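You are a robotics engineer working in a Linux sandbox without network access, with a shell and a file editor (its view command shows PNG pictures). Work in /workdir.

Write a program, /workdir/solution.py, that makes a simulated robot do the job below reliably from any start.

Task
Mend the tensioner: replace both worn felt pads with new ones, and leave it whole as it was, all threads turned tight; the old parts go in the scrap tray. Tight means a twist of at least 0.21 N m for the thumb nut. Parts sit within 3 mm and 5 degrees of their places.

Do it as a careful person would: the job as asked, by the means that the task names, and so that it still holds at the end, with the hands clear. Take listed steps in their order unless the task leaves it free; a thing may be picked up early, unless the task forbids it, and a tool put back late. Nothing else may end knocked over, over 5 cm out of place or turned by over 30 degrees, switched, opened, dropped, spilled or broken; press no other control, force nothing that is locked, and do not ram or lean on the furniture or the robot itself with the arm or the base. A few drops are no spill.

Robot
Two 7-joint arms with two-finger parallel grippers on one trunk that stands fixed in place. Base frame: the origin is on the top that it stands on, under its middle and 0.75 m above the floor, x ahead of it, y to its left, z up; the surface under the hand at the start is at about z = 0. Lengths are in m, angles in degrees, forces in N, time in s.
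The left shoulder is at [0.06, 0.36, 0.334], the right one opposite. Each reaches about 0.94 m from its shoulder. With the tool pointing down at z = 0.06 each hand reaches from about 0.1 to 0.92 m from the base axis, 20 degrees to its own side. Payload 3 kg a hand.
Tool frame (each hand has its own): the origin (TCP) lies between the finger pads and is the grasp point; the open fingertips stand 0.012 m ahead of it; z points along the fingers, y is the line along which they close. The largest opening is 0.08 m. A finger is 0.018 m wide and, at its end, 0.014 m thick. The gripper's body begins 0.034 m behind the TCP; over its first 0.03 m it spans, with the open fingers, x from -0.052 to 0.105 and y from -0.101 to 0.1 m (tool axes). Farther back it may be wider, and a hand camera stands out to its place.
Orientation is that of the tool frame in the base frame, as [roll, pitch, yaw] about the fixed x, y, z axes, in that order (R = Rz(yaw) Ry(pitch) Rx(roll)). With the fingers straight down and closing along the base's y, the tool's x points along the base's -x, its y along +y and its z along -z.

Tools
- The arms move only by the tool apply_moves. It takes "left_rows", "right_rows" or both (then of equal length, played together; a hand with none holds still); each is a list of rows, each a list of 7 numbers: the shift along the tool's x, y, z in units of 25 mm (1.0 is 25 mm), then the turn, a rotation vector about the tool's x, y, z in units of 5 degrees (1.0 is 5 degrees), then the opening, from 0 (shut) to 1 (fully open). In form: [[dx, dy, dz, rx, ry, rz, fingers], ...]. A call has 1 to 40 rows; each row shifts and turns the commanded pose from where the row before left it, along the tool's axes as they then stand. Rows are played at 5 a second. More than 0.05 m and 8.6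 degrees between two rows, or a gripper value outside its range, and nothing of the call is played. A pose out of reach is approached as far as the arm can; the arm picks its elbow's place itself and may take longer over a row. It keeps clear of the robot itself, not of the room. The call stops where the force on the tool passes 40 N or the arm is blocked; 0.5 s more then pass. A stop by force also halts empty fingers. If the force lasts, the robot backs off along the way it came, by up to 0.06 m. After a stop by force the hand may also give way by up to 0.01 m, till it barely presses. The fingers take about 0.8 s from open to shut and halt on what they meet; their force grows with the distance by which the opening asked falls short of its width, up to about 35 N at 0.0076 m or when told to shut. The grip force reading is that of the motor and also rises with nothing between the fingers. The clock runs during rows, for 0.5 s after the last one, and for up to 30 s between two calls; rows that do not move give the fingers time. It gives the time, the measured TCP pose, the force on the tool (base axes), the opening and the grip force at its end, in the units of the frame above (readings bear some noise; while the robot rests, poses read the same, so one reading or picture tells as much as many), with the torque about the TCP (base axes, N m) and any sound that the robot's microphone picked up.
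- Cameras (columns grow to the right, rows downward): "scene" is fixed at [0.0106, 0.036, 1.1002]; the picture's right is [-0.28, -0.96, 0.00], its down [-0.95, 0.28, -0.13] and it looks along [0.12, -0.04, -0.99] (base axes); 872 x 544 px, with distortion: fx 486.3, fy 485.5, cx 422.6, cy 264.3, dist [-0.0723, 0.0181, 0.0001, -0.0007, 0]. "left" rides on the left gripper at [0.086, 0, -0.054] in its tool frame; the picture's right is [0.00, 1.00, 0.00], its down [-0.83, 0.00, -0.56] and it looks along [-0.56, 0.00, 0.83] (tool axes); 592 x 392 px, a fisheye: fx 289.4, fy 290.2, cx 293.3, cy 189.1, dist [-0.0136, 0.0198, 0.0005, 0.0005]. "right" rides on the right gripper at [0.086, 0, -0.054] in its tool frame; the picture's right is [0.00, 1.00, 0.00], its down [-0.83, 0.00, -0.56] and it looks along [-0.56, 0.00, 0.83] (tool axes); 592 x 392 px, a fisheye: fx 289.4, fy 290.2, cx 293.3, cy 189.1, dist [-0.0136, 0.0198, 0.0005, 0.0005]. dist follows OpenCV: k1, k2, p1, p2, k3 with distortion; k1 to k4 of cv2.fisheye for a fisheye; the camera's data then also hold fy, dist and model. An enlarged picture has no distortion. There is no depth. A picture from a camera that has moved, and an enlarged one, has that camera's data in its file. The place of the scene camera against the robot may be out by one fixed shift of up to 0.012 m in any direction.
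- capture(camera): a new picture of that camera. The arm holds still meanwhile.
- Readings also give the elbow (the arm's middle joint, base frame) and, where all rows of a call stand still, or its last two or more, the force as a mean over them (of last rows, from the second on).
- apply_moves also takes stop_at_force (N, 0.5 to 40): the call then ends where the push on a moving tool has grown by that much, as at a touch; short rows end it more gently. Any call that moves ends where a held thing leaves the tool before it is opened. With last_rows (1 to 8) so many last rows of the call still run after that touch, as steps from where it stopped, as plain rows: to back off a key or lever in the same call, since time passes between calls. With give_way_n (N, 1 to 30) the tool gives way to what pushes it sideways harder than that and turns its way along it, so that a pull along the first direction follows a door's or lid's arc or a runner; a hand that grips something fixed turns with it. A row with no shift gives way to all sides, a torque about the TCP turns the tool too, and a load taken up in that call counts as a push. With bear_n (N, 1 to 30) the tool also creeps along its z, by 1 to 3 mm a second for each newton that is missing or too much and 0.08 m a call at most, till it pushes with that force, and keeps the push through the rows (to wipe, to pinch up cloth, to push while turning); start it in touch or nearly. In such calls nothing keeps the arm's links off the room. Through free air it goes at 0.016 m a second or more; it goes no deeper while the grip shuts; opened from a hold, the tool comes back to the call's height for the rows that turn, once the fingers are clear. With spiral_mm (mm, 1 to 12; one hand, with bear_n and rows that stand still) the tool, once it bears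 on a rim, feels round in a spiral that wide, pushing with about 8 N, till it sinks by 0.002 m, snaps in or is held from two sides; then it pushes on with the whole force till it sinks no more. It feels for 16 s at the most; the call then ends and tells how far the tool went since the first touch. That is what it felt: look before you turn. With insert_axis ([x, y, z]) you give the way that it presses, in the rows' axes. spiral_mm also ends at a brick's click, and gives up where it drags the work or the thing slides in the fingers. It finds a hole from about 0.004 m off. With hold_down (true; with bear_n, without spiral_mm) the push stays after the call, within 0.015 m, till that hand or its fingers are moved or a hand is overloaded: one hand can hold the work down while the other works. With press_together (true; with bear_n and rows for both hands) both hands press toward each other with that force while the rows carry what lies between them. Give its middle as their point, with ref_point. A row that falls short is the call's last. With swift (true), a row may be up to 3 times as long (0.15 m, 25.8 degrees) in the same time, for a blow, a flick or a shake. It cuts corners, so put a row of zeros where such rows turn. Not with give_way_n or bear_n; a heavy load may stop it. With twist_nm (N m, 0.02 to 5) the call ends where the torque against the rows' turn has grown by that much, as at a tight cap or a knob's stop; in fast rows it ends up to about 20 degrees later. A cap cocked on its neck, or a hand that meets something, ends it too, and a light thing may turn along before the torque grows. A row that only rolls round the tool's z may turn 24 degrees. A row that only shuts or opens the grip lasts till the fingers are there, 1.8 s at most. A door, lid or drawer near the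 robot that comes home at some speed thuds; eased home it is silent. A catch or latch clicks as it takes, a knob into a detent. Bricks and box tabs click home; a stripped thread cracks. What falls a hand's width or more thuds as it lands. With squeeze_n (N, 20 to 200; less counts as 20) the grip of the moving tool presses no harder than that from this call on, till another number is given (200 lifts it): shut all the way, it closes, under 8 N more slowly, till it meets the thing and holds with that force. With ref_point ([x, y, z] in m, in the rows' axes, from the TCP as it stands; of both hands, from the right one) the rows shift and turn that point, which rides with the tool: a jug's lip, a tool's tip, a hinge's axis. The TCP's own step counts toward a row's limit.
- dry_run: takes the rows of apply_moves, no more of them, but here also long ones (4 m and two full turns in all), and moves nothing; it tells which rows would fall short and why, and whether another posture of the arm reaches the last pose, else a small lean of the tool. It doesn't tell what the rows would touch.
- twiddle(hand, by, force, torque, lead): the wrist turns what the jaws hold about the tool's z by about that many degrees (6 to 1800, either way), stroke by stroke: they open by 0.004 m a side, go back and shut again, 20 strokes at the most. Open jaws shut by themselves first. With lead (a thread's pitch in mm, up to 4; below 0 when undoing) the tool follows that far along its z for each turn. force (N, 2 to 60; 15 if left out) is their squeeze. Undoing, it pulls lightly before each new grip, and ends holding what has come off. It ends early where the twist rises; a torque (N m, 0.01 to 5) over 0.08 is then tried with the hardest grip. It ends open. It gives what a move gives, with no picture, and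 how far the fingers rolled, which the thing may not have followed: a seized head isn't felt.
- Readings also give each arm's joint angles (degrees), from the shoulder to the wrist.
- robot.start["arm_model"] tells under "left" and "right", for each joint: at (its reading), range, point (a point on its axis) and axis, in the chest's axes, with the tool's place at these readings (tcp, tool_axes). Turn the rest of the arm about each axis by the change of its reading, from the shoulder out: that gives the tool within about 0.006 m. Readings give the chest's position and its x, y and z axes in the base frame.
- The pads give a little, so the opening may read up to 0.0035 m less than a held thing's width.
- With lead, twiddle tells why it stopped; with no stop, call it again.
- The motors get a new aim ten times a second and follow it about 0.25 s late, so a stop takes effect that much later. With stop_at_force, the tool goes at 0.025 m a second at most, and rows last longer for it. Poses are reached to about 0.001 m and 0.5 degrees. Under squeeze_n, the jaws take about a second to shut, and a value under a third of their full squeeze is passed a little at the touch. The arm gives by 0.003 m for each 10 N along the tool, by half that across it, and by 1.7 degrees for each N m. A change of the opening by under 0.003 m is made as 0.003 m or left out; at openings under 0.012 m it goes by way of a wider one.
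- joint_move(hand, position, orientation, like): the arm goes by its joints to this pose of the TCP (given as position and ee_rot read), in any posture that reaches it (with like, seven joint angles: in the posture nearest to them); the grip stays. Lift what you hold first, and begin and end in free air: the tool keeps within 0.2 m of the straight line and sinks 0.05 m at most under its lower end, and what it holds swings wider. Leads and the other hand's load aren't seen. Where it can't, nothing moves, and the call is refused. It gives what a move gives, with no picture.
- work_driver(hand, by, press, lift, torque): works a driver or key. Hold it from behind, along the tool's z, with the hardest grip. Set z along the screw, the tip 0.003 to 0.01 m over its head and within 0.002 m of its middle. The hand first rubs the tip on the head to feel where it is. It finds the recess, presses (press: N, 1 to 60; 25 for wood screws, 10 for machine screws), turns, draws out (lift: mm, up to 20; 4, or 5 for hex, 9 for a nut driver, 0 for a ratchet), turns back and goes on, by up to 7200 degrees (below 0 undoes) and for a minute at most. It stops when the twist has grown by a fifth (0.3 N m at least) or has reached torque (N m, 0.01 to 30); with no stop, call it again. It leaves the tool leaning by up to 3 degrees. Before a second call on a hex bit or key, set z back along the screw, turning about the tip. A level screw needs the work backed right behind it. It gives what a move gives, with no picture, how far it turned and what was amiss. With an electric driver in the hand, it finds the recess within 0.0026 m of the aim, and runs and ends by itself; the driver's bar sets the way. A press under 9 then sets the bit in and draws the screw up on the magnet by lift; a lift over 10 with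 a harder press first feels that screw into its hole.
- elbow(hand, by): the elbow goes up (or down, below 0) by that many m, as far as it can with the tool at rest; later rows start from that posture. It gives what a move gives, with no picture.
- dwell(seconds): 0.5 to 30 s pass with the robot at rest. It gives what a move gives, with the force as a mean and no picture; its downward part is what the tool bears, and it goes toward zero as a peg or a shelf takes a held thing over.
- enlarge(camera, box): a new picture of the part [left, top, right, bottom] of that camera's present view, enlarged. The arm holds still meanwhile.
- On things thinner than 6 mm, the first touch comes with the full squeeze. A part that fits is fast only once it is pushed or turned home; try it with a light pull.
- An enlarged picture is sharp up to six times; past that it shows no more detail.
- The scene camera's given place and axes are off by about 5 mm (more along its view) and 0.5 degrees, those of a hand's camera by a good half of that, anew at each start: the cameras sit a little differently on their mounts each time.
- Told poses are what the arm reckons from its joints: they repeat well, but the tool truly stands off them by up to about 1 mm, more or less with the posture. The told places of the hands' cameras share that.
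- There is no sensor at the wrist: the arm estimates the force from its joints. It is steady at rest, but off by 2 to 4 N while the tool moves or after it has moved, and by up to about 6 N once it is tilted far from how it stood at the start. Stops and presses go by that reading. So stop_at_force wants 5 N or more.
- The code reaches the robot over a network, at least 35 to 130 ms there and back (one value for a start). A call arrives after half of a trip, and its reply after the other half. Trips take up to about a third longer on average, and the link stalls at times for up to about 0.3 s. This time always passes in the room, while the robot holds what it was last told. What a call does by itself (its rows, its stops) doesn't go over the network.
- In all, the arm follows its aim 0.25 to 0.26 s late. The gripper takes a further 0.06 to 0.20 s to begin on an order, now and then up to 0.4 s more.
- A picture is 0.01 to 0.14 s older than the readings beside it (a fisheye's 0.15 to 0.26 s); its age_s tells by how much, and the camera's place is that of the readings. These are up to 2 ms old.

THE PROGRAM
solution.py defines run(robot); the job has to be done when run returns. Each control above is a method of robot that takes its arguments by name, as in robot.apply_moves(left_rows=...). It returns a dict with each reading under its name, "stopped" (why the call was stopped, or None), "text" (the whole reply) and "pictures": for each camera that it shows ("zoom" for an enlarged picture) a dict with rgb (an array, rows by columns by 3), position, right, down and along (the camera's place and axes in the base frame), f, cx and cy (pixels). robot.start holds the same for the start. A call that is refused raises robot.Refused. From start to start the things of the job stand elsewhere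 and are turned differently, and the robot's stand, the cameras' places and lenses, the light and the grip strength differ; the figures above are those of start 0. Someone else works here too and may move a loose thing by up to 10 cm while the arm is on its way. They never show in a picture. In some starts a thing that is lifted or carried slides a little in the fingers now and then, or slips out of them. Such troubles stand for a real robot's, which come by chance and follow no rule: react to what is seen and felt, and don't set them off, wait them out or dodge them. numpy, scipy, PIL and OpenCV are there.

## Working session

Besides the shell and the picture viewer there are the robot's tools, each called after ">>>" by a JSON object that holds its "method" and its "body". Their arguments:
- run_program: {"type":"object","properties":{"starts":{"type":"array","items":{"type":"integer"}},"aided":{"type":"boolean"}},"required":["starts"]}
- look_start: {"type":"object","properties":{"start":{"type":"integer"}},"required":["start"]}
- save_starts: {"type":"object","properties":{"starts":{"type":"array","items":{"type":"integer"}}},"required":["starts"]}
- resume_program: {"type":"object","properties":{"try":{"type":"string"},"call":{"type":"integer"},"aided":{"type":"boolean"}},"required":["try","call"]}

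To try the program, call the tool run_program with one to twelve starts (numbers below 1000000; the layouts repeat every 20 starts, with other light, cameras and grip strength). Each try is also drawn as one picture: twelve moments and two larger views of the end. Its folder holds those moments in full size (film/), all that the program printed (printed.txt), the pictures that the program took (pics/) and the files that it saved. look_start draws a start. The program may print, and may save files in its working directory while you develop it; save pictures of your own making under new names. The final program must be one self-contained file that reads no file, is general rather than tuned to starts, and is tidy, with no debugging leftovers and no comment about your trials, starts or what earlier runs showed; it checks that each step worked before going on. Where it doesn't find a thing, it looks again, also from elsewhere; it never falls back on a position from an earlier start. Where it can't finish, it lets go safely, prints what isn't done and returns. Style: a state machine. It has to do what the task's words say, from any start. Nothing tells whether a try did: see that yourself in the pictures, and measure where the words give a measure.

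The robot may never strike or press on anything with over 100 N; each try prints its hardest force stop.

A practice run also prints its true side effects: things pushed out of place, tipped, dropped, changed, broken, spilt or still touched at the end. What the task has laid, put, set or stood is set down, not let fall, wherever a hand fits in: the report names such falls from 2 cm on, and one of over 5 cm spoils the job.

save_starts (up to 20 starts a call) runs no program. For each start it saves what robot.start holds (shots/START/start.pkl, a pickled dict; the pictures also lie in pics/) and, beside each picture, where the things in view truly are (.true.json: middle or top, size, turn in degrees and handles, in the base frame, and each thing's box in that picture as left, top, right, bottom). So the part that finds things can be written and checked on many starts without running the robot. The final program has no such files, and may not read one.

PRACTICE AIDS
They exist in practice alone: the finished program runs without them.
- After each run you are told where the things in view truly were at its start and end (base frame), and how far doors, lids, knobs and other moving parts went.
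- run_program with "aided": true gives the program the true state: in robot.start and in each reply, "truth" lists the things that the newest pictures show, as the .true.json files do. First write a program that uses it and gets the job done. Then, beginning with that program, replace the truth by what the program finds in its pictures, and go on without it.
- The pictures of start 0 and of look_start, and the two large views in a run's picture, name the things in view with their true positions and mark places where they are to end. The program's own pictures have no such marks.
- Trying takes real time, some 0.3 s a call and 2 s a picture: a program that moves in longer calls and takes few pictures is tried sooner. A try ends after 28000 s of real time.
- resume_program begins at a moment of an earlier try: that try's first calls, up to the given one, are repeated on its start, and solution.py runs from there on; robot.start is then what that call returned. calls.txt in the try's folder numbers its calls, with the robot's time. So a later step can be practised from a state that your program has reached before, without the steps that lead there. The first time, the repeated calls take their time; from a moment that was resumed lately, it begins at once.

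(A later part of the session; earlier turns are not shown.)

```bash
cd /workdir; ls; ls dev dev/src; wc -l dev/src/*; cat dev/build.sh
```

```text
__pycache__
dev
pics
runs
shots
solution.py
start0
dev:
base.py
build.sh
cal014.pkl
dbg.py
dq.sh
dr.sh
e1.py
e10.py
e2.py
e3.py
e4.py
e5.py
e6.py
e7.py
e8.py
e9.py
fk.py
jg.sh
juggle.py
log.sh
mont.py
ov.py
pads.py
sj.sh
sm.sh
src
src_v1
src_v2
src_v3
st.sh
stats.py
sub.py
sv.py
t1.py
t_cal.py
t_carve.py
t_find.py
t_g.py
t_hand.py
t_id.py
t_ik.py
t_mask.py
t_plan.py
t_search.py
t_steep.py
t_tp.py
t_tray.py
t_true.py

dev/src:
00_head.py
10_parts.py
20_vision.py
25_find.py
27_locate.py
30_arm.py
40_bench.py
45_plan.py
50_job.py
   14 dev/src/00_head.py
  161 dev/src/10_parts.py
  221 dev/src/20_vision.py
  144 dev/src/25_find.py
  164 dev/src/27_locate.py
  197 dev/src/30_arm.py
  175 dev/src/40_bench.py
  205 dev/src/45_plan.py
  703 dev/src/50_job.py
 1984 total
#!/bin/bash
# build.sh [final]
cd /workdir/dev
cat src/*.py > /workdir/solution.py
if [ "$1" != final ]; then
  S=$(python - <<'P'
import re
s=open('/workdir/solution.py').read()
s=s[s.index('# ----- states'):s.index('# ----- what is known')]
print(re.findall(r'def (\w+)\(self\)',s))
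P
)
  echo "STATES = $S" >> /workdir/solution.py; cat dbg.py >> /workdir/solution.py
fi
python -m py_compile /workdir/solution.py && python -m pyflakes /workdir/solution.py 2>/dev/null; wc -l /workdir/solution.py
```

```bash
cd /workdir/dev/src; cat 00_head.py 10_parts.py 20_vision.py
```

```text
"""Mend the wire tensioner: replace its two worn felt pads.

The right arm does the work, guided by its hand camera; the left arm is put out of the way.
Lengths are in metres and angles in degrees unless a name says otherwise.
"""
from copy import copy
from dataclasses import dataclass, replace
from itertools import islice, product, starmap

import cv2
import numpy as np
from scipy.spatial.transform import Rotation


# ---------------------------------------------------------------------------------------------
# The parts
# ---------------------------------------------------------------------------------------------

@dataclass(frozen=True)
class Kind:
    """Size and look of a part. Its frame lies in the middle of its top, x along its length."""
    name: str
    length: float
    width: float
    height: float
    colour: str
    grip_height: float = 0.0    # of the TCP over its top
    boss: float = 0.0           # how much of the height is a boss under its body
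    soft: bool = False
    grooved: bool = False

    @property
    def size(self):
        return np.array([self.length, self.width, self.height])

    @property
    def middle(self):
        return np.array([0.0, 0.0, (self.boss - self.height) / 2])


NUT = Kind('thumb nut', 0.030, 0.030, 0.016, 'yellow', 0.001, boss=0.005)
GUARD = Kind('wire guard', 0.102, 0.044, 0.008, 'yellow', 0.0055)
PLATE = Kind('pressure plate', 0.094, 0.036, 0.008, 'grey', 0.0055)
NEW_PAD = Kind('new pad', 0.088, 0.028, 0.010, 'grey', 0.0045, soft=True)
WORN_PAD = Kind('worn pad', 0.088, 0.028, 0.010, 'grey', 0.0045, soft=True, grooved=True)
TRAY = Kind('scrap tray', 0.150, 0.130, 0.028, 'red')

WORN_STACK = [WORN_PAD, WORN_PAD, PLATE, GUARD]
MENDED_STACK = [NEW_PAD, NEW_PAD, PLATE, GUARD]

STUD_OFFSET = 0.032
STUD_TOP = 0.081
HOLE_RADIUS = 0.0048
BASE_TOP = 0.012
PEDESTAL_TOP = 0.028
GUARD_TOP = 0.064
NUT_TOP = 0.080
TRAY_FLOOR = 0.004
TRAY_WALL = 0.004
BENCH = (-0.16, 0.70, -0.62, 0.62)

UP = np.array([0.0, 0.0, 1.0])


def turn(axes, degrees):
    return Rotation.from_euler(axes, degrees, degrees=True).as_matrix()


def wrap(degrees, around=0.0, period=360.0):
    return around + (degrees - around + period / 2) % period - period / 2


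def direction(degrees):
    return np.array([np.cos(np.radians(degrees)), np.sin(np.radians(degrees)), 0.0])


def apart(a, b):
    """Distance between two points as seen from above."""
    return float(np.hypot(a[0] - b[0], a[1] - b[1]))


def lattice(xs, ys, zs):
    return np.stack(np.meshgrid(xs, ys, zs, indexing='ij'), -1).reshape(-1, 3)


@dataclass(frozen=True, eq=False)
class Frame:
    """A position and an orientation."""
    p: np.ndarray
    R: np.ndarray

    @staticmethod
    def level(x, y, z, yaw=0.0):
        return Frame(np.array([x, y, z], float), turn('z', yaw))

    def __matmul__(self, other):
        return Frame(self.p + self.R @ other.p, self.R @ other.R)

    def inverse(self):
        return Frame(-self.R.T @ self.p, self.R.T)

    def apply(self, points):
        return np.asarray(points) @ self.R.T + self.p

    def nudged(self, step):
        """This frame after a shift and a rotation vector (radians) along its own axes."""
        return self @ Frame(np.array(step[:3], float), Rotation.from_rotvec(step[3:6]).as_matrix())

    def at_height(self, z):
        return Frame(np.array([self.p[0], self.p[1], z]), self.R)

    def facing(self, yaw):
        """This frame, or the same turned end for end if that lies nearer to a yaw."""
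        return self @ Frame.level(0, 0, 0, wrap(self.yaw, yaw, 180) - self.yaw)

    @property
    def yaw(self):
        return float(np.degrees(np.arctan2(self.R[1, 0], self.R[0, 0])))

    @property
    def angle(self):
        return float(np.degrees(Rotation.from_matrix(self.R).magnitude()))


@dataclass(eq=False)
class Part:
    kind: Kind
    pose: Frame
    located: bool = False       # by a search from all sides
    hinders: bool = False       # the hand from getting at another

    @property
    def middle(self):
        return self.pose.apply(self.kind.middle)

    @property
    def tilt(self):
        return float(np.degrees(np.arccos(np.clip(self.pose.R[2, 2], -1, 1))))

    @property
    def is_level(self):
        return self.tilt < 1 or self.tilt > 179

    @property
    def is_on_edge(self):
        return self.kind is not NUT and self.tilt > 55

    @property
    def lies_on_mat(self):
        """Flat and the right way up."""
        return self.tilt < 1 and abs(self.pose.p[2] - self.kind.height) < 0.002

    @property
    def bearing(self):
        """Which way a bar points as seen from above, or which way a nut is tipped."""
        x, y, _ = self.pose.R[:, 2 if self.kind is NUT and not self.is_level else 0]
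        return float(np.degrees(np.arctan2(y, x)))

    @property
    def turned_over(self):
        return Part(self.kind, self.pose @ Frame(2 * self.kind.middle, turn('x', 180)))

    def slope(self, heading):
        """How far the part is tipped up toward a heading."""
        ahead = direction(heading)
        if self.kind is NUT:
            return float(np.degrees(np.arctan2(-self.pose.R[:, 2] @ ahead, self.pose.R[2, 2])))
        return wrap(float(np.degrees(np.arctan2(self.pose.R[2, 0], self.pose.R[:, 0] @ ahead))), 0, 180)

    @staticmethod
    def lying(kind, middle, heading, slope=0.0):
        orientation = turn('yz', [-slope, heading])
        return Part(kind, Frame(middle - orientation @ kind.middle, orientation))



# ---------------------------------------------------------------------------------------------
# Seeing: pictures, outlines, and fitting the one to the other
# ---------------------------------------------------------------------------------------------

# For each colour of part, the mix of red, green and blue in which it stands out, the mat being grey.
TONES = {'yellow': (0.5, 0.25, -0.75), 'grey': (1.0, -0.5, -0.5), 'red': (0.6, -0.3, -0.3)}


class View:
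    """A picture of the hand's fisheye camera.

    mount is the error of the camera's told pose; the colours are scaled so that the mat is grey.
    """

    def __init__(self, picture, mount, mat_colour):
        self.rgb = cv2.GaussianBlur(picture['rgb'].astype(np.float32), (0, 0), 0.7)
        self.rgb /= np.float32(mat_colour)
        self.told = Frame(np.array(picture['position'], float),
                          np.array([picture['right'], picture['down'], picture['along']], float).T)
        self.focal = np.array([picture['f'], picture['fy']])
        self.centre = np.array([picture['cx'], picture['cy']])
        self.dist = picture['dist']
        self.camera = self.told.nudged(mount)

    def project(self, points, camera=None):
        local = (camera or self.camera).inverse().apply(points)
        off_axis = np.maximum(np.hypot(local[..., 0], local[..., 1]), 1e-9)
        angle = np.arctan2(off_axis, local[..., 2])
        bent = angle * np.polyval([*self.dist[3::-1], 1.0], angle ** 2)
        return self.centre + self.focal * local[..., :2] * (bent / off_axis)[..., None]

    def shows(self, pixels):
        rows, columns = self.rgb.shape[:2]
        inside = ((pixels >= 3) & (pixels < [columns - 3, rows - 3])).all(-1)
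        return inside & (np.linalg.norm(pixels - self.centre, axis=-1) < 0.5 * columns)

    def colours(self, pixels):
        grid = pixels.reshape(-1, pixels.shape[-2], 2).astype(np.float32)
        values = cv2.remap(self.rgb, grid, None, cv2.INTER_LINEAR, borderMode=cv2.BORDER_REPLICATE)
        return values.reshape(*pixels.shape[:-1], 3)


def segment(a, b):
    length = np.linalg.norm(b - a)
    along = np.linspace(0.002, length - 0.002, max(2, int(length / 0.003)))[:, None]
    tangent = (b - a) / length
    return a + along * tangent, np.tile(tangent, (len(along), 1))


def arc(x, z, radius, start, end, count):
    angles = np.radians(start + (end - start) * (np.arange(count) + 0.5) / count)
    cos, sin = np.cos(angles), np.sin(angles)
    return (np.stack([x + radius * cos, radius * sin, np.full(count, z)], 1),
            np.sign(end - start) * np.stack([-sin, cos, np.zeros(count)], 1))


def outline(kind, eye):
    """Points and tangents of a part's silhouette and holes as seen from eye, in the part's frame.

    The part lies to the left of each tangent.
    """
    if kind is NUT:
        edges = [arc(0, -0.0003, 0.015, 0, 360, 36), arc(0, 0, 0.0042, 360, 0, 12)]
    else:
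        half = np.array([kind.length / 2, kind.width / 2, 0.0])
        corners = [half * signs for signs in ([1, 1, 0], [-1, 1, 0], [-1, -1, 0], [1, -1, 0])]
        edges = []
        for a, b in zip(corners, corners[1:] + corners[:1]):
            middle = (a + b) / 2
            side_shows = (eye - middle) @ middle > 0 and kind is not PLATE
            drop = kind.height * UP * side_shows
            edges.append(segment(a - drop, b - drop))
        if kind is not TRAY:
            edges += [arc(x, 0, HOLE_RADIUS, 360, 0, 14) for x in (-STUD_OFFSET, STUD_OFFSET)]
    return np.vstack([e[0] for e in edges]), np.vstack([e[1] for e in edges])


def hidden(points, eye, uprights):
    """Which points lie behind one of the upright cylinders (x, y, radius, top) as seen from eye."""
    behind = np.zeros(len(points), bool)
    for x, y, radius, top in uprights:
        reach = np.clip((top - points[:, 2]) / (eye[2] - points[:, 2]), 0, 1)
        ray = (eye - points)[:, :2] * reach[:, None]
        to_axis = np.array([x, y]) - points[:, :2]
        share = np.clip((to_axis * ray).sum(1) / ((ray ** 2).sum(1) + 1e-12), 0, 1)
        behind |= np.linalg.norm(to_axis - share[:, None] * ray, axis=1) < radius
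    return behind


class Edges:
    """How strong an edge a picture has across each point of a part's outline, near a pose."""
    STEP = 0.5
    FAINT = 0.012

    def __init__(self, view, kind, pose, reach, uprights=()):
        eye = view.camera.p
        points, tangents = outline(kind, pose.inverse().apply(eye))
        pixels = view.project(pose.apply(points))
        keep = view.shows(pixels) & ~hidden(pose.apply(points), eye, uprights)
        self.in_view = view.shows(pixels).mean()
        self.view, self.points, self.pixels = view, points[keep], pixels[keep]
        along = view.project(pose.apply(self.points + 1e-4 * tangents[keep])) - self.pixels
        along /= np.linalg.norm(along, axis=1, keepdims=True) + 1e-12
        self.normals = along[:, ::-1] * [-1, 1]
        self.offsets = np.arange(-reach, reach + 0.01, self.STEP)
        self.strength = np.zeros((len(self.points), len(self.offsets)))
        if len(self.points):
            across = np.arange(-reach - 1, reach + 1.01, self.STEP)
            lines = self.pixels[:, None] + across[:, None] * self.normals[:, None]
            profile = np.mean([view.colours(lines + k * along[:, None]) for k in (-1, 0, 1)], axis=0)
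            tone = profile @ TONES[kind.colour]
            fall = np.maximum(0, tone[:, :-4] - tone[:, 4:]) / 2
            self.strength = fall / (profile[..., 1].mean(1, keepdims=True) + 30)

    def shifts(self, pose, mount=None):
        """How far each point moves across its edge when the pose and the mount change to these."""
        camera = None if mount is None else self.view.told.nudged(mount)
        return ((self.view.project(pose.apply(self.points), camera) - self.pixels) * self.normals).sum(1)

    def peaks(self):
        """For each point the offset of the likeliest edge, and the trust in it."""
        s = self.strength
        inner = s[:, 1:-1]
        worth = (inner >= s[:, :-2]) * (inner > s[:, 2:]) * inner / (inner + 3 * self.FAINT)
        worth = worth * np.exp(-0.5 * (self.offsets[1:-1] / (0.6 * self.offsets[-1])) ** 2)
        rows, best = np.arange(len(s)), worth.argmax(1) + 1
        before, at, after = s[rows, best - 1], s[rows, best], s[rows, best + 1]
        fraction = np.clip((before - after) / np.minimum(2 * (before - 2 * at + after), -1e-9), -0.5, 0.5)
        trust = (worth.max(1) > 0) * at ** 2 / (at ** 2 + (2 * self.FAINT) ** 2)
        return self.offsets[best] + fraction * self.STEP, trust


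def slopes(function, size):
    """Jacobian at zero of a function of a small step."""
    base = function(np.zeros(size))
    return np.stack([(function(step) - base) / 1e-5 for step in np.eye(size) * 1e-5], 1)


def vote(view, kind, pose, spans, uprights=()):
    """Of a grid of poses within spans (three shifts, three turns), the one best on the edges."""
    spans = np.array([*spans[:3], *np.radians(spans[3:])])
    edges = Edges(view, kind, pose, 1, uprights)
    if len(edges.points) < 10:
        return pose
    gain = slopes(lambda step: edges.shifts(pose.nudged(step)), 6)
    sweep = np.abs(gain).max(0) * spans
    edges = Edges(view, kind, pose, min(40, np.ceil(sweep.sum()) + 2), uprights)
    counts = np.minimum(np.ceil(sweep / 1.2), 9).astype(int)
    grid = np.stack(np.meshgrid(*[np.linspace(-s, s, 2 * n + 1) for s, n in zip(spans, counts)]), -1)
    grid = grid.reshape(-1, 6)
    columns = np.rint((grid @ gain.T - edges.offsets[0]) / edges.STEP).astype(int)
    worth = edges.strength / (edges.strength + 3 * edges.FAINT)
    scores = worth[np.arange(len(gain)), np.clip(columns, 0, len(edges.offsets) - 1)].mean(1)
    return pose.nudged(grid[scores.argmax()])


def robust_step(gain, offsets, trust, scatter, so_far):
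    """Least-squares step that brings edge points onto their edges, deaf to stray ones.

    scatter holds how far each unknown is expected to stray, so_far how far it has strayed.
    """
    step, prior = np.zeros(len(scatter)), np.diag(1 / np.maximum(scatter, 1e-9) ** 2)
    for tolerance in (3.0, 1.5, 0.8, 0.6, 0.6):
        weights = trust / (1 + ((offsets - gain @ step) / tolerance) ** 2) ** 2
        step = np.linalg.solve((gain.T * weights) @ gain + prior, (gain.T * weights) @ offsets - prior @ so_far)
    return step


def support(view, kind, pose, uprights=()):
    """The share of a part's outline that lies on an edge of the picture."""
    edges = Edges(view, kind, pose, 2.5, uprights)
    if len(edges.points) < 10 or edges.in_view < 0.6:
        return 0.0
    offsets, trust = edges.peaks()
    tolerance = max(1.0, 0.0005 * view.focal[0] / np.linalg.norm(view.camera.p - pose.p))
    return float(np.mean((np.abs(offsets) < tolerance) * np.minimum(1, trust / 0.3)))


def fit(view, kind, pose, scatter, uprights=()):
    """Refine a pose that is right to a few pixels; scatter (shifts, turns) is how unsure it is."""
    scatter = np.array([*scatter[:3], *np.radians(scatter[3:])])
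    so_far = np.zeros(6)
    for reach in (4, 3, 2.5):
        edges = Edges(view, kind, pose, reach, uprights)
        if len(edges.points) < 10:
            break
        gain = slopes(lambda step: edges.shifts(pose.nudged(step)), 6)
        step = robust_step(gain, *edges.peaks(), scatter, so_far)
        pose, so_far = pose.nudged(step), so_far + step
    return pose


def calibrate(views, pose, uprights):
    """The camera's mount and the guard's pose, from pictures of the guard taken from all round."""
    mount, so_far = np.zeros(6), np.zeros(12)
    scatter = np.array([0.01, 0.01, 0.0002, 0, 0, 0.05, 0.003, 0.003, 0.003, 0.006, 0.006, 0.006])
    seen = []
    for view in views:
        view.camera = view.told
        rough = vote(view, GUARD, pose, (0.009, 0.009, 0, 0, 0, 3), uprights(pose))
        rough = vote(view, GUARD, rough, (0.002, 0.002, 0.008, 0, 0, 0), uprights(rough))
        seen.append(fit(view, GUARD, rough, (0.003, 0.003, 0.003, 0.5, 0.5, 1), uprights(rough)))
    for _ in range(4):
        edges = [Edges(view, GUARD, at, 2.5, uprights(at)) for view, at in zip(views, seen)]

        def shifts(step):
            return np.concatenate([e.shifts(pose.nudged(step[:6]), mount + step[6:]) for e in edges])

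        offsets, trust = (np.concatenate(column) for column in zip(*[e.peaks() for e in edges]))
        offsets = offsets - shifts(np.zeros(12))
        gain = slopes(shifts, 12)
        guess = np.linalg.solve((gain.T * trust) @ gain + np.diag(1 / np.maximum(scatter, 1e-9) ** 2),
                                (gain.T * trust) @ offsets - so_far / np.maximum(scatter, 1e-9) ** 2)
        step = guess + robust_step(gain, offsets - gain @ guess, trust, scatter, so_far + guess)
        pose, mount, so_far = pose.nudged(step[:6]), mount + step[6:], so_far + step
        for view in views:
            view.camera = view.told.nudged(mount)
        seen = [pose] * len(views)
    return mount, pose
```

```bash
cd /workdir/dev/src; cat 25_find.py 27_locate.py 30_arm.py
```

```text
def ground_grid(z, cell):
    """The points of a level grid over the bench, x along the first axis."""
    xs, ys = np.arange(BENCH[0], BENCH[1], cell), np.arange(BENCH[2], BENCH[3], cell)
    return lattice(xs, ys, [z]).reshape(len(xs), len(ys), 3)


def plan_pixels(view, grid):
    """The pixels of a grid's points, and which of them the picture shows well."""
    pixels, ray = view.project(grid), view.camera.p - grid
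    return pixels, view.shows(pixels) & (ray[..., 2] > 0.3 * np.linalg.norm(ray, axis=-1))


def tints(colours):
    """Red and blue, each over green."""
    return (colours[..., 0] + 4) / (colours[..., 1] + 4), (colours[..., 2] + 4) / (colours[..., 1] + 4)


def plan_view(view, grid):
    """The picture laid onto a grid: its tints, and where it tells them."""
    pixels, told = plan_pixels(view, grid)
    return *tints(view.colours(pixels)), told


def has_colour(colour, red, blue):
    if colour == 'yellow':
        return (red > 1.12) & (blue < 0.68)
    if colour == 'red':
        return (red > 2.1) & (blue > 0.72)
    if colour == 'grey':
        return (red > 1.2) & (red < 2.1) & (blue > 0.72) & (blue < 1.2)
    return (np.abs(np.log(red)) < 0.16) & (np.abs(np.log(blue)) < 0.11)


def mat_colour(view):
    """The commonest tint of the bench in front of the robot."""
    grid = ground_grid(0.0, 0.005)
    red, blue, told = plan_view(view, grid)
    told &= (np.abs(grid[..., 0] - 0.25) < 0.17) & (np.abs(grid[..., 1]) < 0.3)
    return np.array([np.median(red[told]), 1.0, np.median(blue[told])])


def bare_mat(view):
    """The pixels that show the mat; small patches of its colour are something else."""
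    alike = cv2.erode(np.uint8(has_colour('mat', *tints(view.rgb))), np.ones((3, 3)))
    _, labels, sizes, _ = cv2.connectedComponentsWithStats(alike, connectivity=4)
    return cv2.dilate(np.uint8((labels > 0) & (sizes[labels, cv2.CC_STAT_AREA] > 6000)), np.ones((3, 3)))


def stencil(kind, yaw, cell):
    """A filter that answers 1 to a patch of this part's shape with nothing like it round it."""
    half = int((np.hypot(kind.length, kind.width) / 2 + 0.014) / cell)
    x, y = np.meshgrid(*[np.arange(-half, half + 1) * cell] * 2, indexing='ij')
    cos, sin, _ = direction(yaw)
    if kind is NUT:
        outside = np.hypot(x, y) - kind.width / 2
    else:
        along, across = np.abs(x * cos + y * sin), np.abs(y * cos - x * sin)
        outside = np.maximum(along - kind.length / 2, across - kind.width / 2)
    inner, ring = outside < 0, (outside > 0.005) & (outside < 0.012)
    return (inner / inner.sum() - ring / ring.sum()).astype(np.float32)


def patches(view, kind, top):
    """Rough poses of the patches in a picture that have a part's colour and size, best first."""
    cell = 0.004 if kind is TRAY else 0.002
    grid = ground_grid(top - kind.height / 3, cell)
    red, blue, told = plan_view(view, grid)
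    alike = (has_colour(kind.colour, red, blue) & told).astype(np.float32)
    best, best_yaw = np.zeros(alike.shape, np.float32), np.zeros(alike.shape, np.float32)
    for yaw in [-90] if kind is NUT else np.arange(-180, 0, 7.5):
        answer = cv2.filter2D(alike, -1, stencil(kind, yaw, cell), borderType=cv2.BORDER_CONSTANT)
        best_yaw[answer > best] = yaw
        best = np.maximum(best, answer)
    found = []
    while len(found) < 8 and best.max() > 0.45:
        at = np.unravel_index(best.argmax(), best.shape)
        found.append(Frame.level(*grid[at][:2], top, float(best_yaw[at])))
        local = np.abs(found[-1].inverse().apply(grid))
        best[(local[..., 0] < 0.85 * kind.length) & (local[..., 1] < 0.85 * kind.width)] = 0
    return found


def top_colours(view, kind, pose):
    """The colours along a part's top, between its holes."""
    points = lattice(np.linspace(-0.22, 0.22, 21) * kind.length, np.linspace(-0.3, 0.3, 7) * kind.width, [0])
    return np.median(view.colours(view.project(pose.apply(points))).reshape(21, 7, 3), axis=1) + 4


def is_grooved(colours):
    """Whether the dark groove that the wire has worn runs across the middle."""
    green = colours[:, 1]
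    return green[6:15].min() < 0.8 * min(np.median(green[:6]), np.median(green[15:]))


def looks_like(view, kind, pose):
    colours = top_colours(view, kind, pose)
    red, _, blue = np.median(colours / colours[:, 1:2], axis=0)
    if kind.colour == 'grey' and is_grooved(colours) != kind.grooved:
        return False
    return bool(has_colour(kind.colour, red, blue))


def snap_level(view, kind, guess, span, uprights=()):
    """The level pose near a guess in which a part's outline lies best on the picture's edges."""
    spin = 0 if kind is NUT else 1
    pose = vote(view, kind, guess, (span, span, 0, 0, 0, 6 * spin), uprights)
    pose = vote(view, kind, pose, (0.002, 0.002, 0, 0, 0, 2 * spin), uprights)
    return fit(view, kind, pose, (0.003, 0.003, 0, 0, 0, 3 * spin), uprights)


def is_there(view, kind, pose, uprights=(), least=0.7):
    if kind is NUT:     # upside down, all of its outline but the hole still fits
        least = 0.88
    return support(view, kind, pose, uprights) > least and looks_like(view, kind, pose)


def find_guard(view):
    """The pose of the guard on its studs, or None if the picture shows nothing like it."""
    guesses = patches(view, GUARD, GUARD_TOP)
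    poses = [snap_level(view, GUARD, guess, 0.012, studs_with_nuts(guess)) for guess in guesses]
    return max((pose for pose in poses if is_there(view, GUARD, pose, studs_with_nuts(pose), 0.55)),
               key=lambda pose: support(view, GUARD, pose, studs_with_nuts(pose)), default=None)


def find_tray(view, last):
    """The pose of the tray, which may be where it was last seen and may be partly hidden; or None."""
    guesses = [guess @ Frame.level(0, 0, 0, yaw) for guess in patches(view, TRAY, TRAY.height)[:2] for yaw in (0, 90)]
    poses = [snap_level(view, TRAY, guess, 0.012) for guess in guesses + [last] if guess]
    pose = max(poses, key=lambda pose: support(view, TRAY, pose), default=None)
    return pose.facing(last.yaw if last else -90) if pose and support(view, TRAY, pose) > 0.5 else None


def studs(site):
    return [site.apply([x, 0, 0]) for x in (STUD_OFFSET, -STUD_OFFSET)]


def bare_studs(site):
    return [(x, y, 0.0058, STUD_TOP) for x, y, _ in studs(site)]


def studs_with_nuts(site):
    return [(x, y, 0.0165, NUT_TOP) for x, y, _ in studs(site)]


# ---------------------------------------------------------------------------------------------
# Seeing a part that has fallen, however it lies
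# ---------------------------------------------------------------------------------------------

def wire_frame(kind):
    """Points and tangents along all of a part's edges, and the normals of the two faces at each."""
    edges = []
    if kind is NUT:
        circles = [(0, -0.0004, 0.015, 1, 20), (0, 0.0004 + NUT.boss - NUT.height, 0.015, -1, 20), (0, 0, 0.0042, 1, 8),
                   (0, -NUT.height, 0.008, -1, 12), (0, -NUT.height, 0.0046, -1, 8)]
    else:
        circles = [(x, z, HOLE_RADIUS, face, 6)
                   for x in (-STUD_OFFSET, STUD_OFFSET) for z, face in ((0, 1), (-kind.height, -1))]
        half, axes = kind.size / 2, np.eye(3)
        for (axis, count), one, other in product(((0, 9), (1, 4), (2, 1)), (-1, 1), (-1, 1)):
            one, other = one * axes[axis - 1], other * axes[axis - 2]
            edges += [((along * axes[axis] + one + other - UP) * half, axes[axis], one, other)
                      for along in np.linspace(-1, 1, 2 * count + 1)[1::2]]
    for x, z, radius, face, count in circles:
        edges += [(point, tangent, face * UP, np.cross(tangent, UP) if radius > 0.01 else face * UP)
                  for point, tangent in zip(*arc(x, z, radius, 0, 360, count))]
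    return np.float32(edges).transpose(1, 0, 2)


def flesh(kind):
    """Points spread through a part's body."""
    if kind is NUT:
        return np.vstack([arc(0, z, 0.011, 0, 360, 6)[0] for z in (-0.002, -0.009)])
    half = np.array([kind.length / 2 - 0.004, kind.width / 2 - 0.004, 0.0])
    return lattice(np.linspace(-1, 1, 6), (-1, 1), [0]) * half + kind.middle


def edge_maps(view):
    """For each of eight directions, how clear an edge runs that way through each pixel."""
    red, green, blue = np.log(view.rgb + 12).transpose(2, 0, 1)
    shades = np.stack([green, 1.5 * (red - green), blue - green], -1)
    du, dv = (cv2.Sobel(shades, -1, *order) / 8 for order in ((1, 0), (0, 1)))
    doubled = ((du + 1j * dv) ** 2).sum(-1)
    size, across = np.sqrt(np.abs(doubled)), np.angle(doubled) / 2
    v, u = np.indices(size.shape, np.float32)
    beside = [cv2.remap(size, u + side * np.cos(across), v + side * np.sin(across), cv2.INTER_LINEAR)
              for side in (-1, 1)]
    worth = (size >= np.maximum(*beside)) * size ** 2 / (size ** 2 + 0.03 ** 2)
    return np.stack([worth * np.sin(across - k * np.pi / 8) ** 8 for k in range(8)], -1).astype(np.float32)


class Search:
    """Finds the pose of a part near a spot from several pictures, by breeding ever better guesses."""
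    CELL, RADIUS, TOP = 0.003, 0.15, 0.12
    SURE = 0.45

    def __init__(self, views, kind, spot, room):
        self.views, self.kind, self.room, self.random = views, kind, room, np.random.default_rng(0)
        self.edges = [edge_maps(view) for view in views]
        xs, ys = (np.arange(middle - self.RADIUS, middle + self.RADIUS, self.CELL) for middle in spot[:2])
        self.cells = lattice(xs, ys, np.arange(self.CELL / 2, self.TOP, self.CELL)).reshape(len(xs), len(ys), -1, 3)
        votes = np.zeros(self.cells.shape[:3])
        for view in views:
            red, blue, told = plan_view(view, self.cells)
            votes += told * (1.0 * has_colour(kind.colour, red, blue) - 1.5 * has_colour('mat', red, blue))
        votes[room.is_solid(self.cells)] = 0
        self.filled = np.pad(np.clip(votes / max(2, len(views) - 1), 0, 1), 1)

    def colour_score(self, places, turns):
        points = flesh(self.kind)
        if self.kind is PLATE:      # only the face that is uppermost has its colour; the others mirror the mat
            up = turns[:, None, 2]
            uppermost = (np.abs(up) == np.abs(up[..., 1:]).max(-1, keepdims=True))
            points = np.where(uppermost, PLATE.middle + np.sign(up) * PLATE.size / 2, points)
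        points = points @ turns.transpose(0, 2, 1) + places[:, None]
        index = np.rint((points - self.cells[0, 0, 0]) / self.CELL).astype(int) + 1
        return self.filled[tuple(np.clip(index, 0, np.array(self.filled.shape) - 1).transpose(2, 0, 1))].mean(1)

    def footing_score(self, places, turns, slack):
        """Less than 1 for guesses that float, and much less for those that sink into what is under them."""
        gaps = self.room.gaps_under(skin(self.kind) @ turns.transpose(0, 2, 1) + places[:, None]).min(1)
        floating = np.interp(gaps - slack, (0.001, 0.002, 0.012, 0.03), (1, 0.85, 0.85, 0.6))
        return floating * np.exp(-(np.minimum(0, gaps + slack) / 0.003) ** 2)

    def edge_score(self, places, turns, maps):
        """How well the edges that show of each guess lie on those of the better pictures."""
        points, tangents, one, other = wire_frame(self.kind)[:, None] @ np.float32(turns).transpose(0, 2, 1)
        points, scores = points + np.float32(places)[:, None], []
        if self.kind is PLATE:
            one, other = (normals * (normals[..., 2:] > 0.6) for normals in (one, other))
        for view, edges in zip(self.views, maps):
            sight = np.float32(view.camera.p) - points
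            sight /= np.linalg.norm(sight, axis=-1, keepdims=True)
            seen = np.maximum((sight * one).sum(-1), (sight * other).sum(-1)) > 0.15
            pixels = view.project(points)
            along = view.project(points + 0.001 * tangents) - pixels
            way = np.rint(np.arctan2(along[..., 1], along[..., 0]) * 8 / np.pi).astype(int) % 8
            inside = view.shows(pixels)
            u, v = (np.rint(pixels).astype(int) * inside[..., None]).transpose(2, 0, 1)
            scores.append((edges[v, u, way] * inside * seen).sum(1) / (seen.sum(1) + 1))
        return np.sort(scores, axis=0)[-3:].mean(0)

    def first_guesses(self, count):
        """Poses round the cells that have the part's colour: level, upside down, or anyhow."""
        weights = self.filled[1:-1, 1:-1, 1:-1].ravel() ** 4 + 1e-12
        middles = self.cells.reshape(-1, 3)[self.random.choice(len(weights), count, p=weights / weights.sum())]
        angles = self.random.uniform(-180, 180, (count, 3))
        angles[:, :2] *= [1, 0.3] * self.random.choice([0, 0.2, 1], (count, 1))
        angles[:, 0] += self.random.choice([0, 90, 180], count, p=[0.4, 0.2, 0.4])
        turns = turn('xyz', angles)
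        return middles + self.random.normal(0, self.CELL / 2, (count, 3)) - turns @ self.kind.middle, turns

    def run(self):
        """The best pose, and how sure it is. Guesses that lie face up, on edge and face down breed apart."""
        places, turns = self.first_guesses(300_000)
        best = np.argsort(-self.colour_score(places, turns) + self.random.uniform(0, 0.2, len(places)))[:15_000]
        places, turns, middle = places[best], turns[best], self.kind.middle
        for blur, parents in ((4, 200), (3, 100), (2.5, 50), (2, 30), (1.5, 15), (1.2, 8), (1, 4), (1, 2)):
            maps = [np.minimum(1, cv2.GaussianBlur(edges, (0, 0), blur) * 2.5 * blur) for edges in self.edges]
            scores = self.edge_score(places, turns, maps) * (0.5 + 0.5 * self.colour_score(places, turns))
            scores *= self.footing_score(places, turns, 0.0008 * blur)
            order = np.argsort(-scores)
            pose, sureness = Frame(places[order[0]], turns[order[0]]), float(scores[order[0]])
            faces = np.digitize(turns[order, 2, 2], (-0.7, 0.7))
            order = np.resize(np.concatenate([order[faces == face][:parents] for face in range(3)]), 3600)
            noise = self.random.normal(0, 1, (len(order), 6)) * self.random.uniform(0, 0.0007 * blur, (len(order), 1))
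            noise[:3 * parents] = 0
            middles = places[order] + turns[order] @ middle + noise[:, :3]
            swing = 2 * noise[:, 3:] / [self.kind.width, self.kind.length, self.kind.length]
            turns = turns[order] @ Rotation.from_rotvec(swing).as_matrix()
            places = middles - turns @ middle
        return pose, sureness


def at_rest(kind, pose):
    """The part in a pose that was found, made level and laid on the mat if it nearly is."""
    part = Part(kind, pose)
    if kind is not NUT and part.tilt > 90:      # bars are alike on both faces
        part = part.turned_over
    slope = wrap(0, part.tilt, 180)
    if abs(part.tilt - slope) > (12 if kind is NUT else 3.5):
        return part
    part = Part.lying(kind, part.middle, -90 if kind is NUT else part.bearing, slope)
    return Part(kind, part.pose.at_height(kind.height)) if abs(part.pose.p[2] - kind.height) < 0.003 else part



def resembles(views, part):
    """Whether the pictures agree that a part is of its kind. Pads differ only by the groove."""
    kind, verdicts = part.kind, []
    if part.lies_on_mat and not any(is_there(view, kind, snap_level(view, kind, part.pose, 0.003)) for view in views):
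        return False
    for view, pose in product(views, (part.pose, part.turned_over.pose)):
        eye = pose.inverse().apply(view.camera.p)
        if kind.soft and eye[2] > 0.4 * np.linalg.norm(eye) and view.shows(view.project(pose.apply(skin(kind)))).all():
            verdicts.append(is_grooved(top_colours(view, kind, pose)) == kind.grooved)
    return np.mean(verdicts or [True]) >= 0.5


def make_out(views, kind, spot, room):
    """The likeliest part of a kind near a spot, and whether it is sure. Other things like it are passed over."""
    for _ in range(3):
        pose, sureness = Search(views, kind, spot, room).run()
        part = replace(at_rest(kind, pose), located=True)
        if sureness < Search.SURE or resembles(views, part):
            return part, sureness >= Search.SURE
        room = Room(room.bench, [*room.boxes, box_of(part)])
    return part, False

# ---------------------------------------------------------------------------------------------
# Moving
# ---------------------------------------------------------------------------------------------

SHOULDER = np.array([0.06, -0.36, 0.334])
WRIST_OFFSET = 0.088    # from the tool's axis to the end of the forearm
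WIDE_OPEN = 0.08


class Trouble(Exception):
    """A step did not go as it should."""


@dataclass(frozen=True, eq=False)
class Stance:
    """How the hand stands: pointing down with the tool's x along heading, leant by pitch and roll.

    The heading is not wrapped, so that it also tells how far the wrist is wound.
    """
    p: np.ndarray
    heading: float
    pitch: float = 0.0
    roll: float = 0.0
    opening: float = WIDE_OPEN

    @staticmethod
    def of(frame, opening, near):
        roll, pitch, yaw = Rotation.from_matrix(frame.R).as_euler('xyz', degrees=True)
        return Stance(frame.p, wrap(yaw, near), -pitch, wrap(roll - 180), opening)

    @property
    def angles(self):
        return np.array([self.heading, self.pitch, self.roll])

    @property
    def frame(self):
        return Frame(self.p, turn('xyz', [180 + self.roll, -self.pitch, self.heading]))

    @property
    def wrist(self):
        return self.frame.apply([0, 0, -0.207])

    def at_height(self, z):
        return replace(self, p=np.array([self.p[0], self.p[1], z]))

    def shifted(self, shift):
        return replace(self, p=self.p + shift)

    def raised(self, rise):
        return self.shifted(rise * UP)

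    def is_among(self, others):
        return any(apart(self.p, other.p) < 0.05 and np.abs(self.angles - other.angles).sum() < 5 for other in others)

    def toward(self, goal, share):
        angles = self.angles + share * (goal.angles - self.angles)
        return Stance(self.p + share * (goal.p - self.p), *angles, goal.opening)


def steps(start, path, shift, swing):
    """The stances on the way from start through those of a path, no farther apart than given."""
    for goal in path:
        count = max(np.linalg.norm(goal.p - start.p) / shift, np.abs(goal.angles - start.angles).sum() / swing)
        count = max(1, int(np.ceil(count - 1e-6)))
        yield from (start.toward(goal, (k + 1) / count) for k in range(count))
        start = goal


def natural_heading(point):
    """The middle of the wrist's range for work at a point."""
    return np.degrees(np.arctan2(point[1] - SHOULDER[1], point[0] - SHOULDER[0])) - 135


def may_reach(stance, winding=140):
    """A quick test that keeps the wrist off the wall and the elbow from folding up, where the arm would jam."""
    wrist = stance.wrist
    wound = stance.heading - natural_heading(wrist)
    if wrist[2] < 0.17 and wound > 55:      # a low wrist does not clear the bench when it points outward
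        return False
    x, y, z = (wrist - SHOULDER) @ stance.frame.R
    span = np.hypot(np.hypot(x, y) - WRIST_OFFSET, z)
    return max(stance.p[0], wrist[0]) < BENCH[1] - 0.14 and 0.215 < span < 0.725 and abs(wound) < winding


class Arm:
    """One arm. It keeps track of the commanded stance, from which all rows count."""

    def __init__(self, robot, side):
        self.robot, self.side, self.reading = robot, side, robot.start
        self.stance = Stance.of(self.frame, self.read('opening'), -180)
        self.balks = []     # stances that it did not get to

    def read(self, name):
        return self.reading[f'{self.side}_{name}']

    @property
    def frame(self):
        return Frame(np.array(self.read('position')), turn('xyz', self.read('ee_rot')))

    @property
    def height(self):
        return self.read('position')[2]

    def rows(self, stances):
        rows = []
        for before, after in zip([self.stance, *stances], stances):
            change = before.frame.inverse() @ after.frame
            spin = Rotation.from_matrix(change.R).as_rotvec(degrees=True)
            rows.append(np.round([*change.p / 0.025, *spin / 5, min(1.0, after.opening / WIDE_OPEN)], 6).tolist())
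        return {f'{self.side}_rows': rows}

    def hitch(self, path):
        """What would keep the arm from going through the stances of a path, or None."""
        rows = self.rows(list(steps(self.stance, path, 0.08, 30))[:40])
        return self.robot.dry_run(**rows).get(f'{self.side} hand would fall short')

    def play(self, path, shift=0.04, swing=8.0, **options):
        """Go through the stances of a path. Returns why the arm stopped early, or None.

        It goes on a few times after falling short, or after a slip that leaves the part in the fingers.
        """
        ahead, retries = list(steps(self.stance, path, shift, swing)), 3
        while ahead:
            stances, ahead, opening = ahead[:40], ahead[40:], self.read('opening')
            self.reading = self.robot.apply_moves(**self.rows(stances), **options)
            stop = self.reading['stopped']
            misses = [stance.frame.inverse() @ self.frame for stance in stances]
            pressed = 'bear_n' in options
            if not (stop or pressed) and np.linalg.norm(misses[-1].p) < 0.008 and misses[-1].angle < 4:
                self.stance = stances[-1]
                continue
            row = int(np.argmin([np.linalg.norm(miss.p) + miss.angle / 300 for miss in misses]))
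            self.stance = Stance.of(self.frame, stances[row].opening, stances[row].heading)
            still_holds = self.read('finger_force') > 2 and abs(self.read('opening') - opening) < 0.002
            if pressed or not retries or stop and not ('left the tool' in stop and still_holds):
                return stop if stop or pressed else 'the arm fell short'
            ahead, retries = list(steps(self.stance, stances[row:] + ahead, shift, swing)), retries - 1
        return None

    def move(self, *path, **options):
        if stop := self.play(path, **options):
            self.fail(stop, path[-1])

    def fail(self, stop, goal):
        if 'left the tool' not in stop:
            self.balks.append(goal)
        raise Trouble(stop)

    def ease(self):
        """While the arm is jammed against itself so that it cannot rise, level the hand, unwind it and reach out."""
        for attempt in range(18):
            here, natural = self.stance, natural_heading(self.stance.p)
            if self.hitch([here.raised(0.03)]) is None:
                break
            option = (replace(here, pitch=0.6 * here.pitch, roll=0.6 * here.roll),
                      replace(here, heading=here.heading + np.clip(natural - here.heading, -15, 15)),
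                      here.shifted(0.01 * direction(natural + 135)))[attempt % 3]
            if self.hitch([option]) is None:
                self.play([option], stop_at_force=10)

    def settle(self, goal):
        """Go to a stance and take out what the reading shows it to be off."""
        self.move(goal)
        for _ in range(4):
            error = goal.frame.inverse() @ self.frame
            if np.linalg.norm(error.p) < 0.0009 and error.angle < 0.8:
                break
            self.stance = goal.toward(Stance.of(self.frame, goal.opening, goal.heading), 0.65)
            self.move(goal)

    def feel(self, z, force=6.0, shift=0.003, slack=0.006):
        """Go straight up or down to a height. Returns False if the tool met something first.

        The force reading jumps now and then, so a touch more than slack short of that height
        counts only if it comes again.
        """
        start, touched = self.stance, np.inf
        while stop := self.play([start.at_height(z)], shift, stop_at_force=force):
            if 'the force on the tool' not in stop:
                self.fail(stop, start.at_height(z))
            self.stance = start.at_height(self.height)
            if abs(self.height - z) < slack or abs(self.height - touched) < 0.002:
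                return False
            touched = self.height
        return True

    def feel_round(self, force, radius_mm):
        """Press down and circle until what the hand holds sinks."""
        self.play([self.stance] * 3, bear_n=force, spiral_mm=radius_mm)

    def fingers(self, opening):
        self.play([replace(self.stance, opening=opening)])

    def rest(self):
        self.play([self.stance])
```

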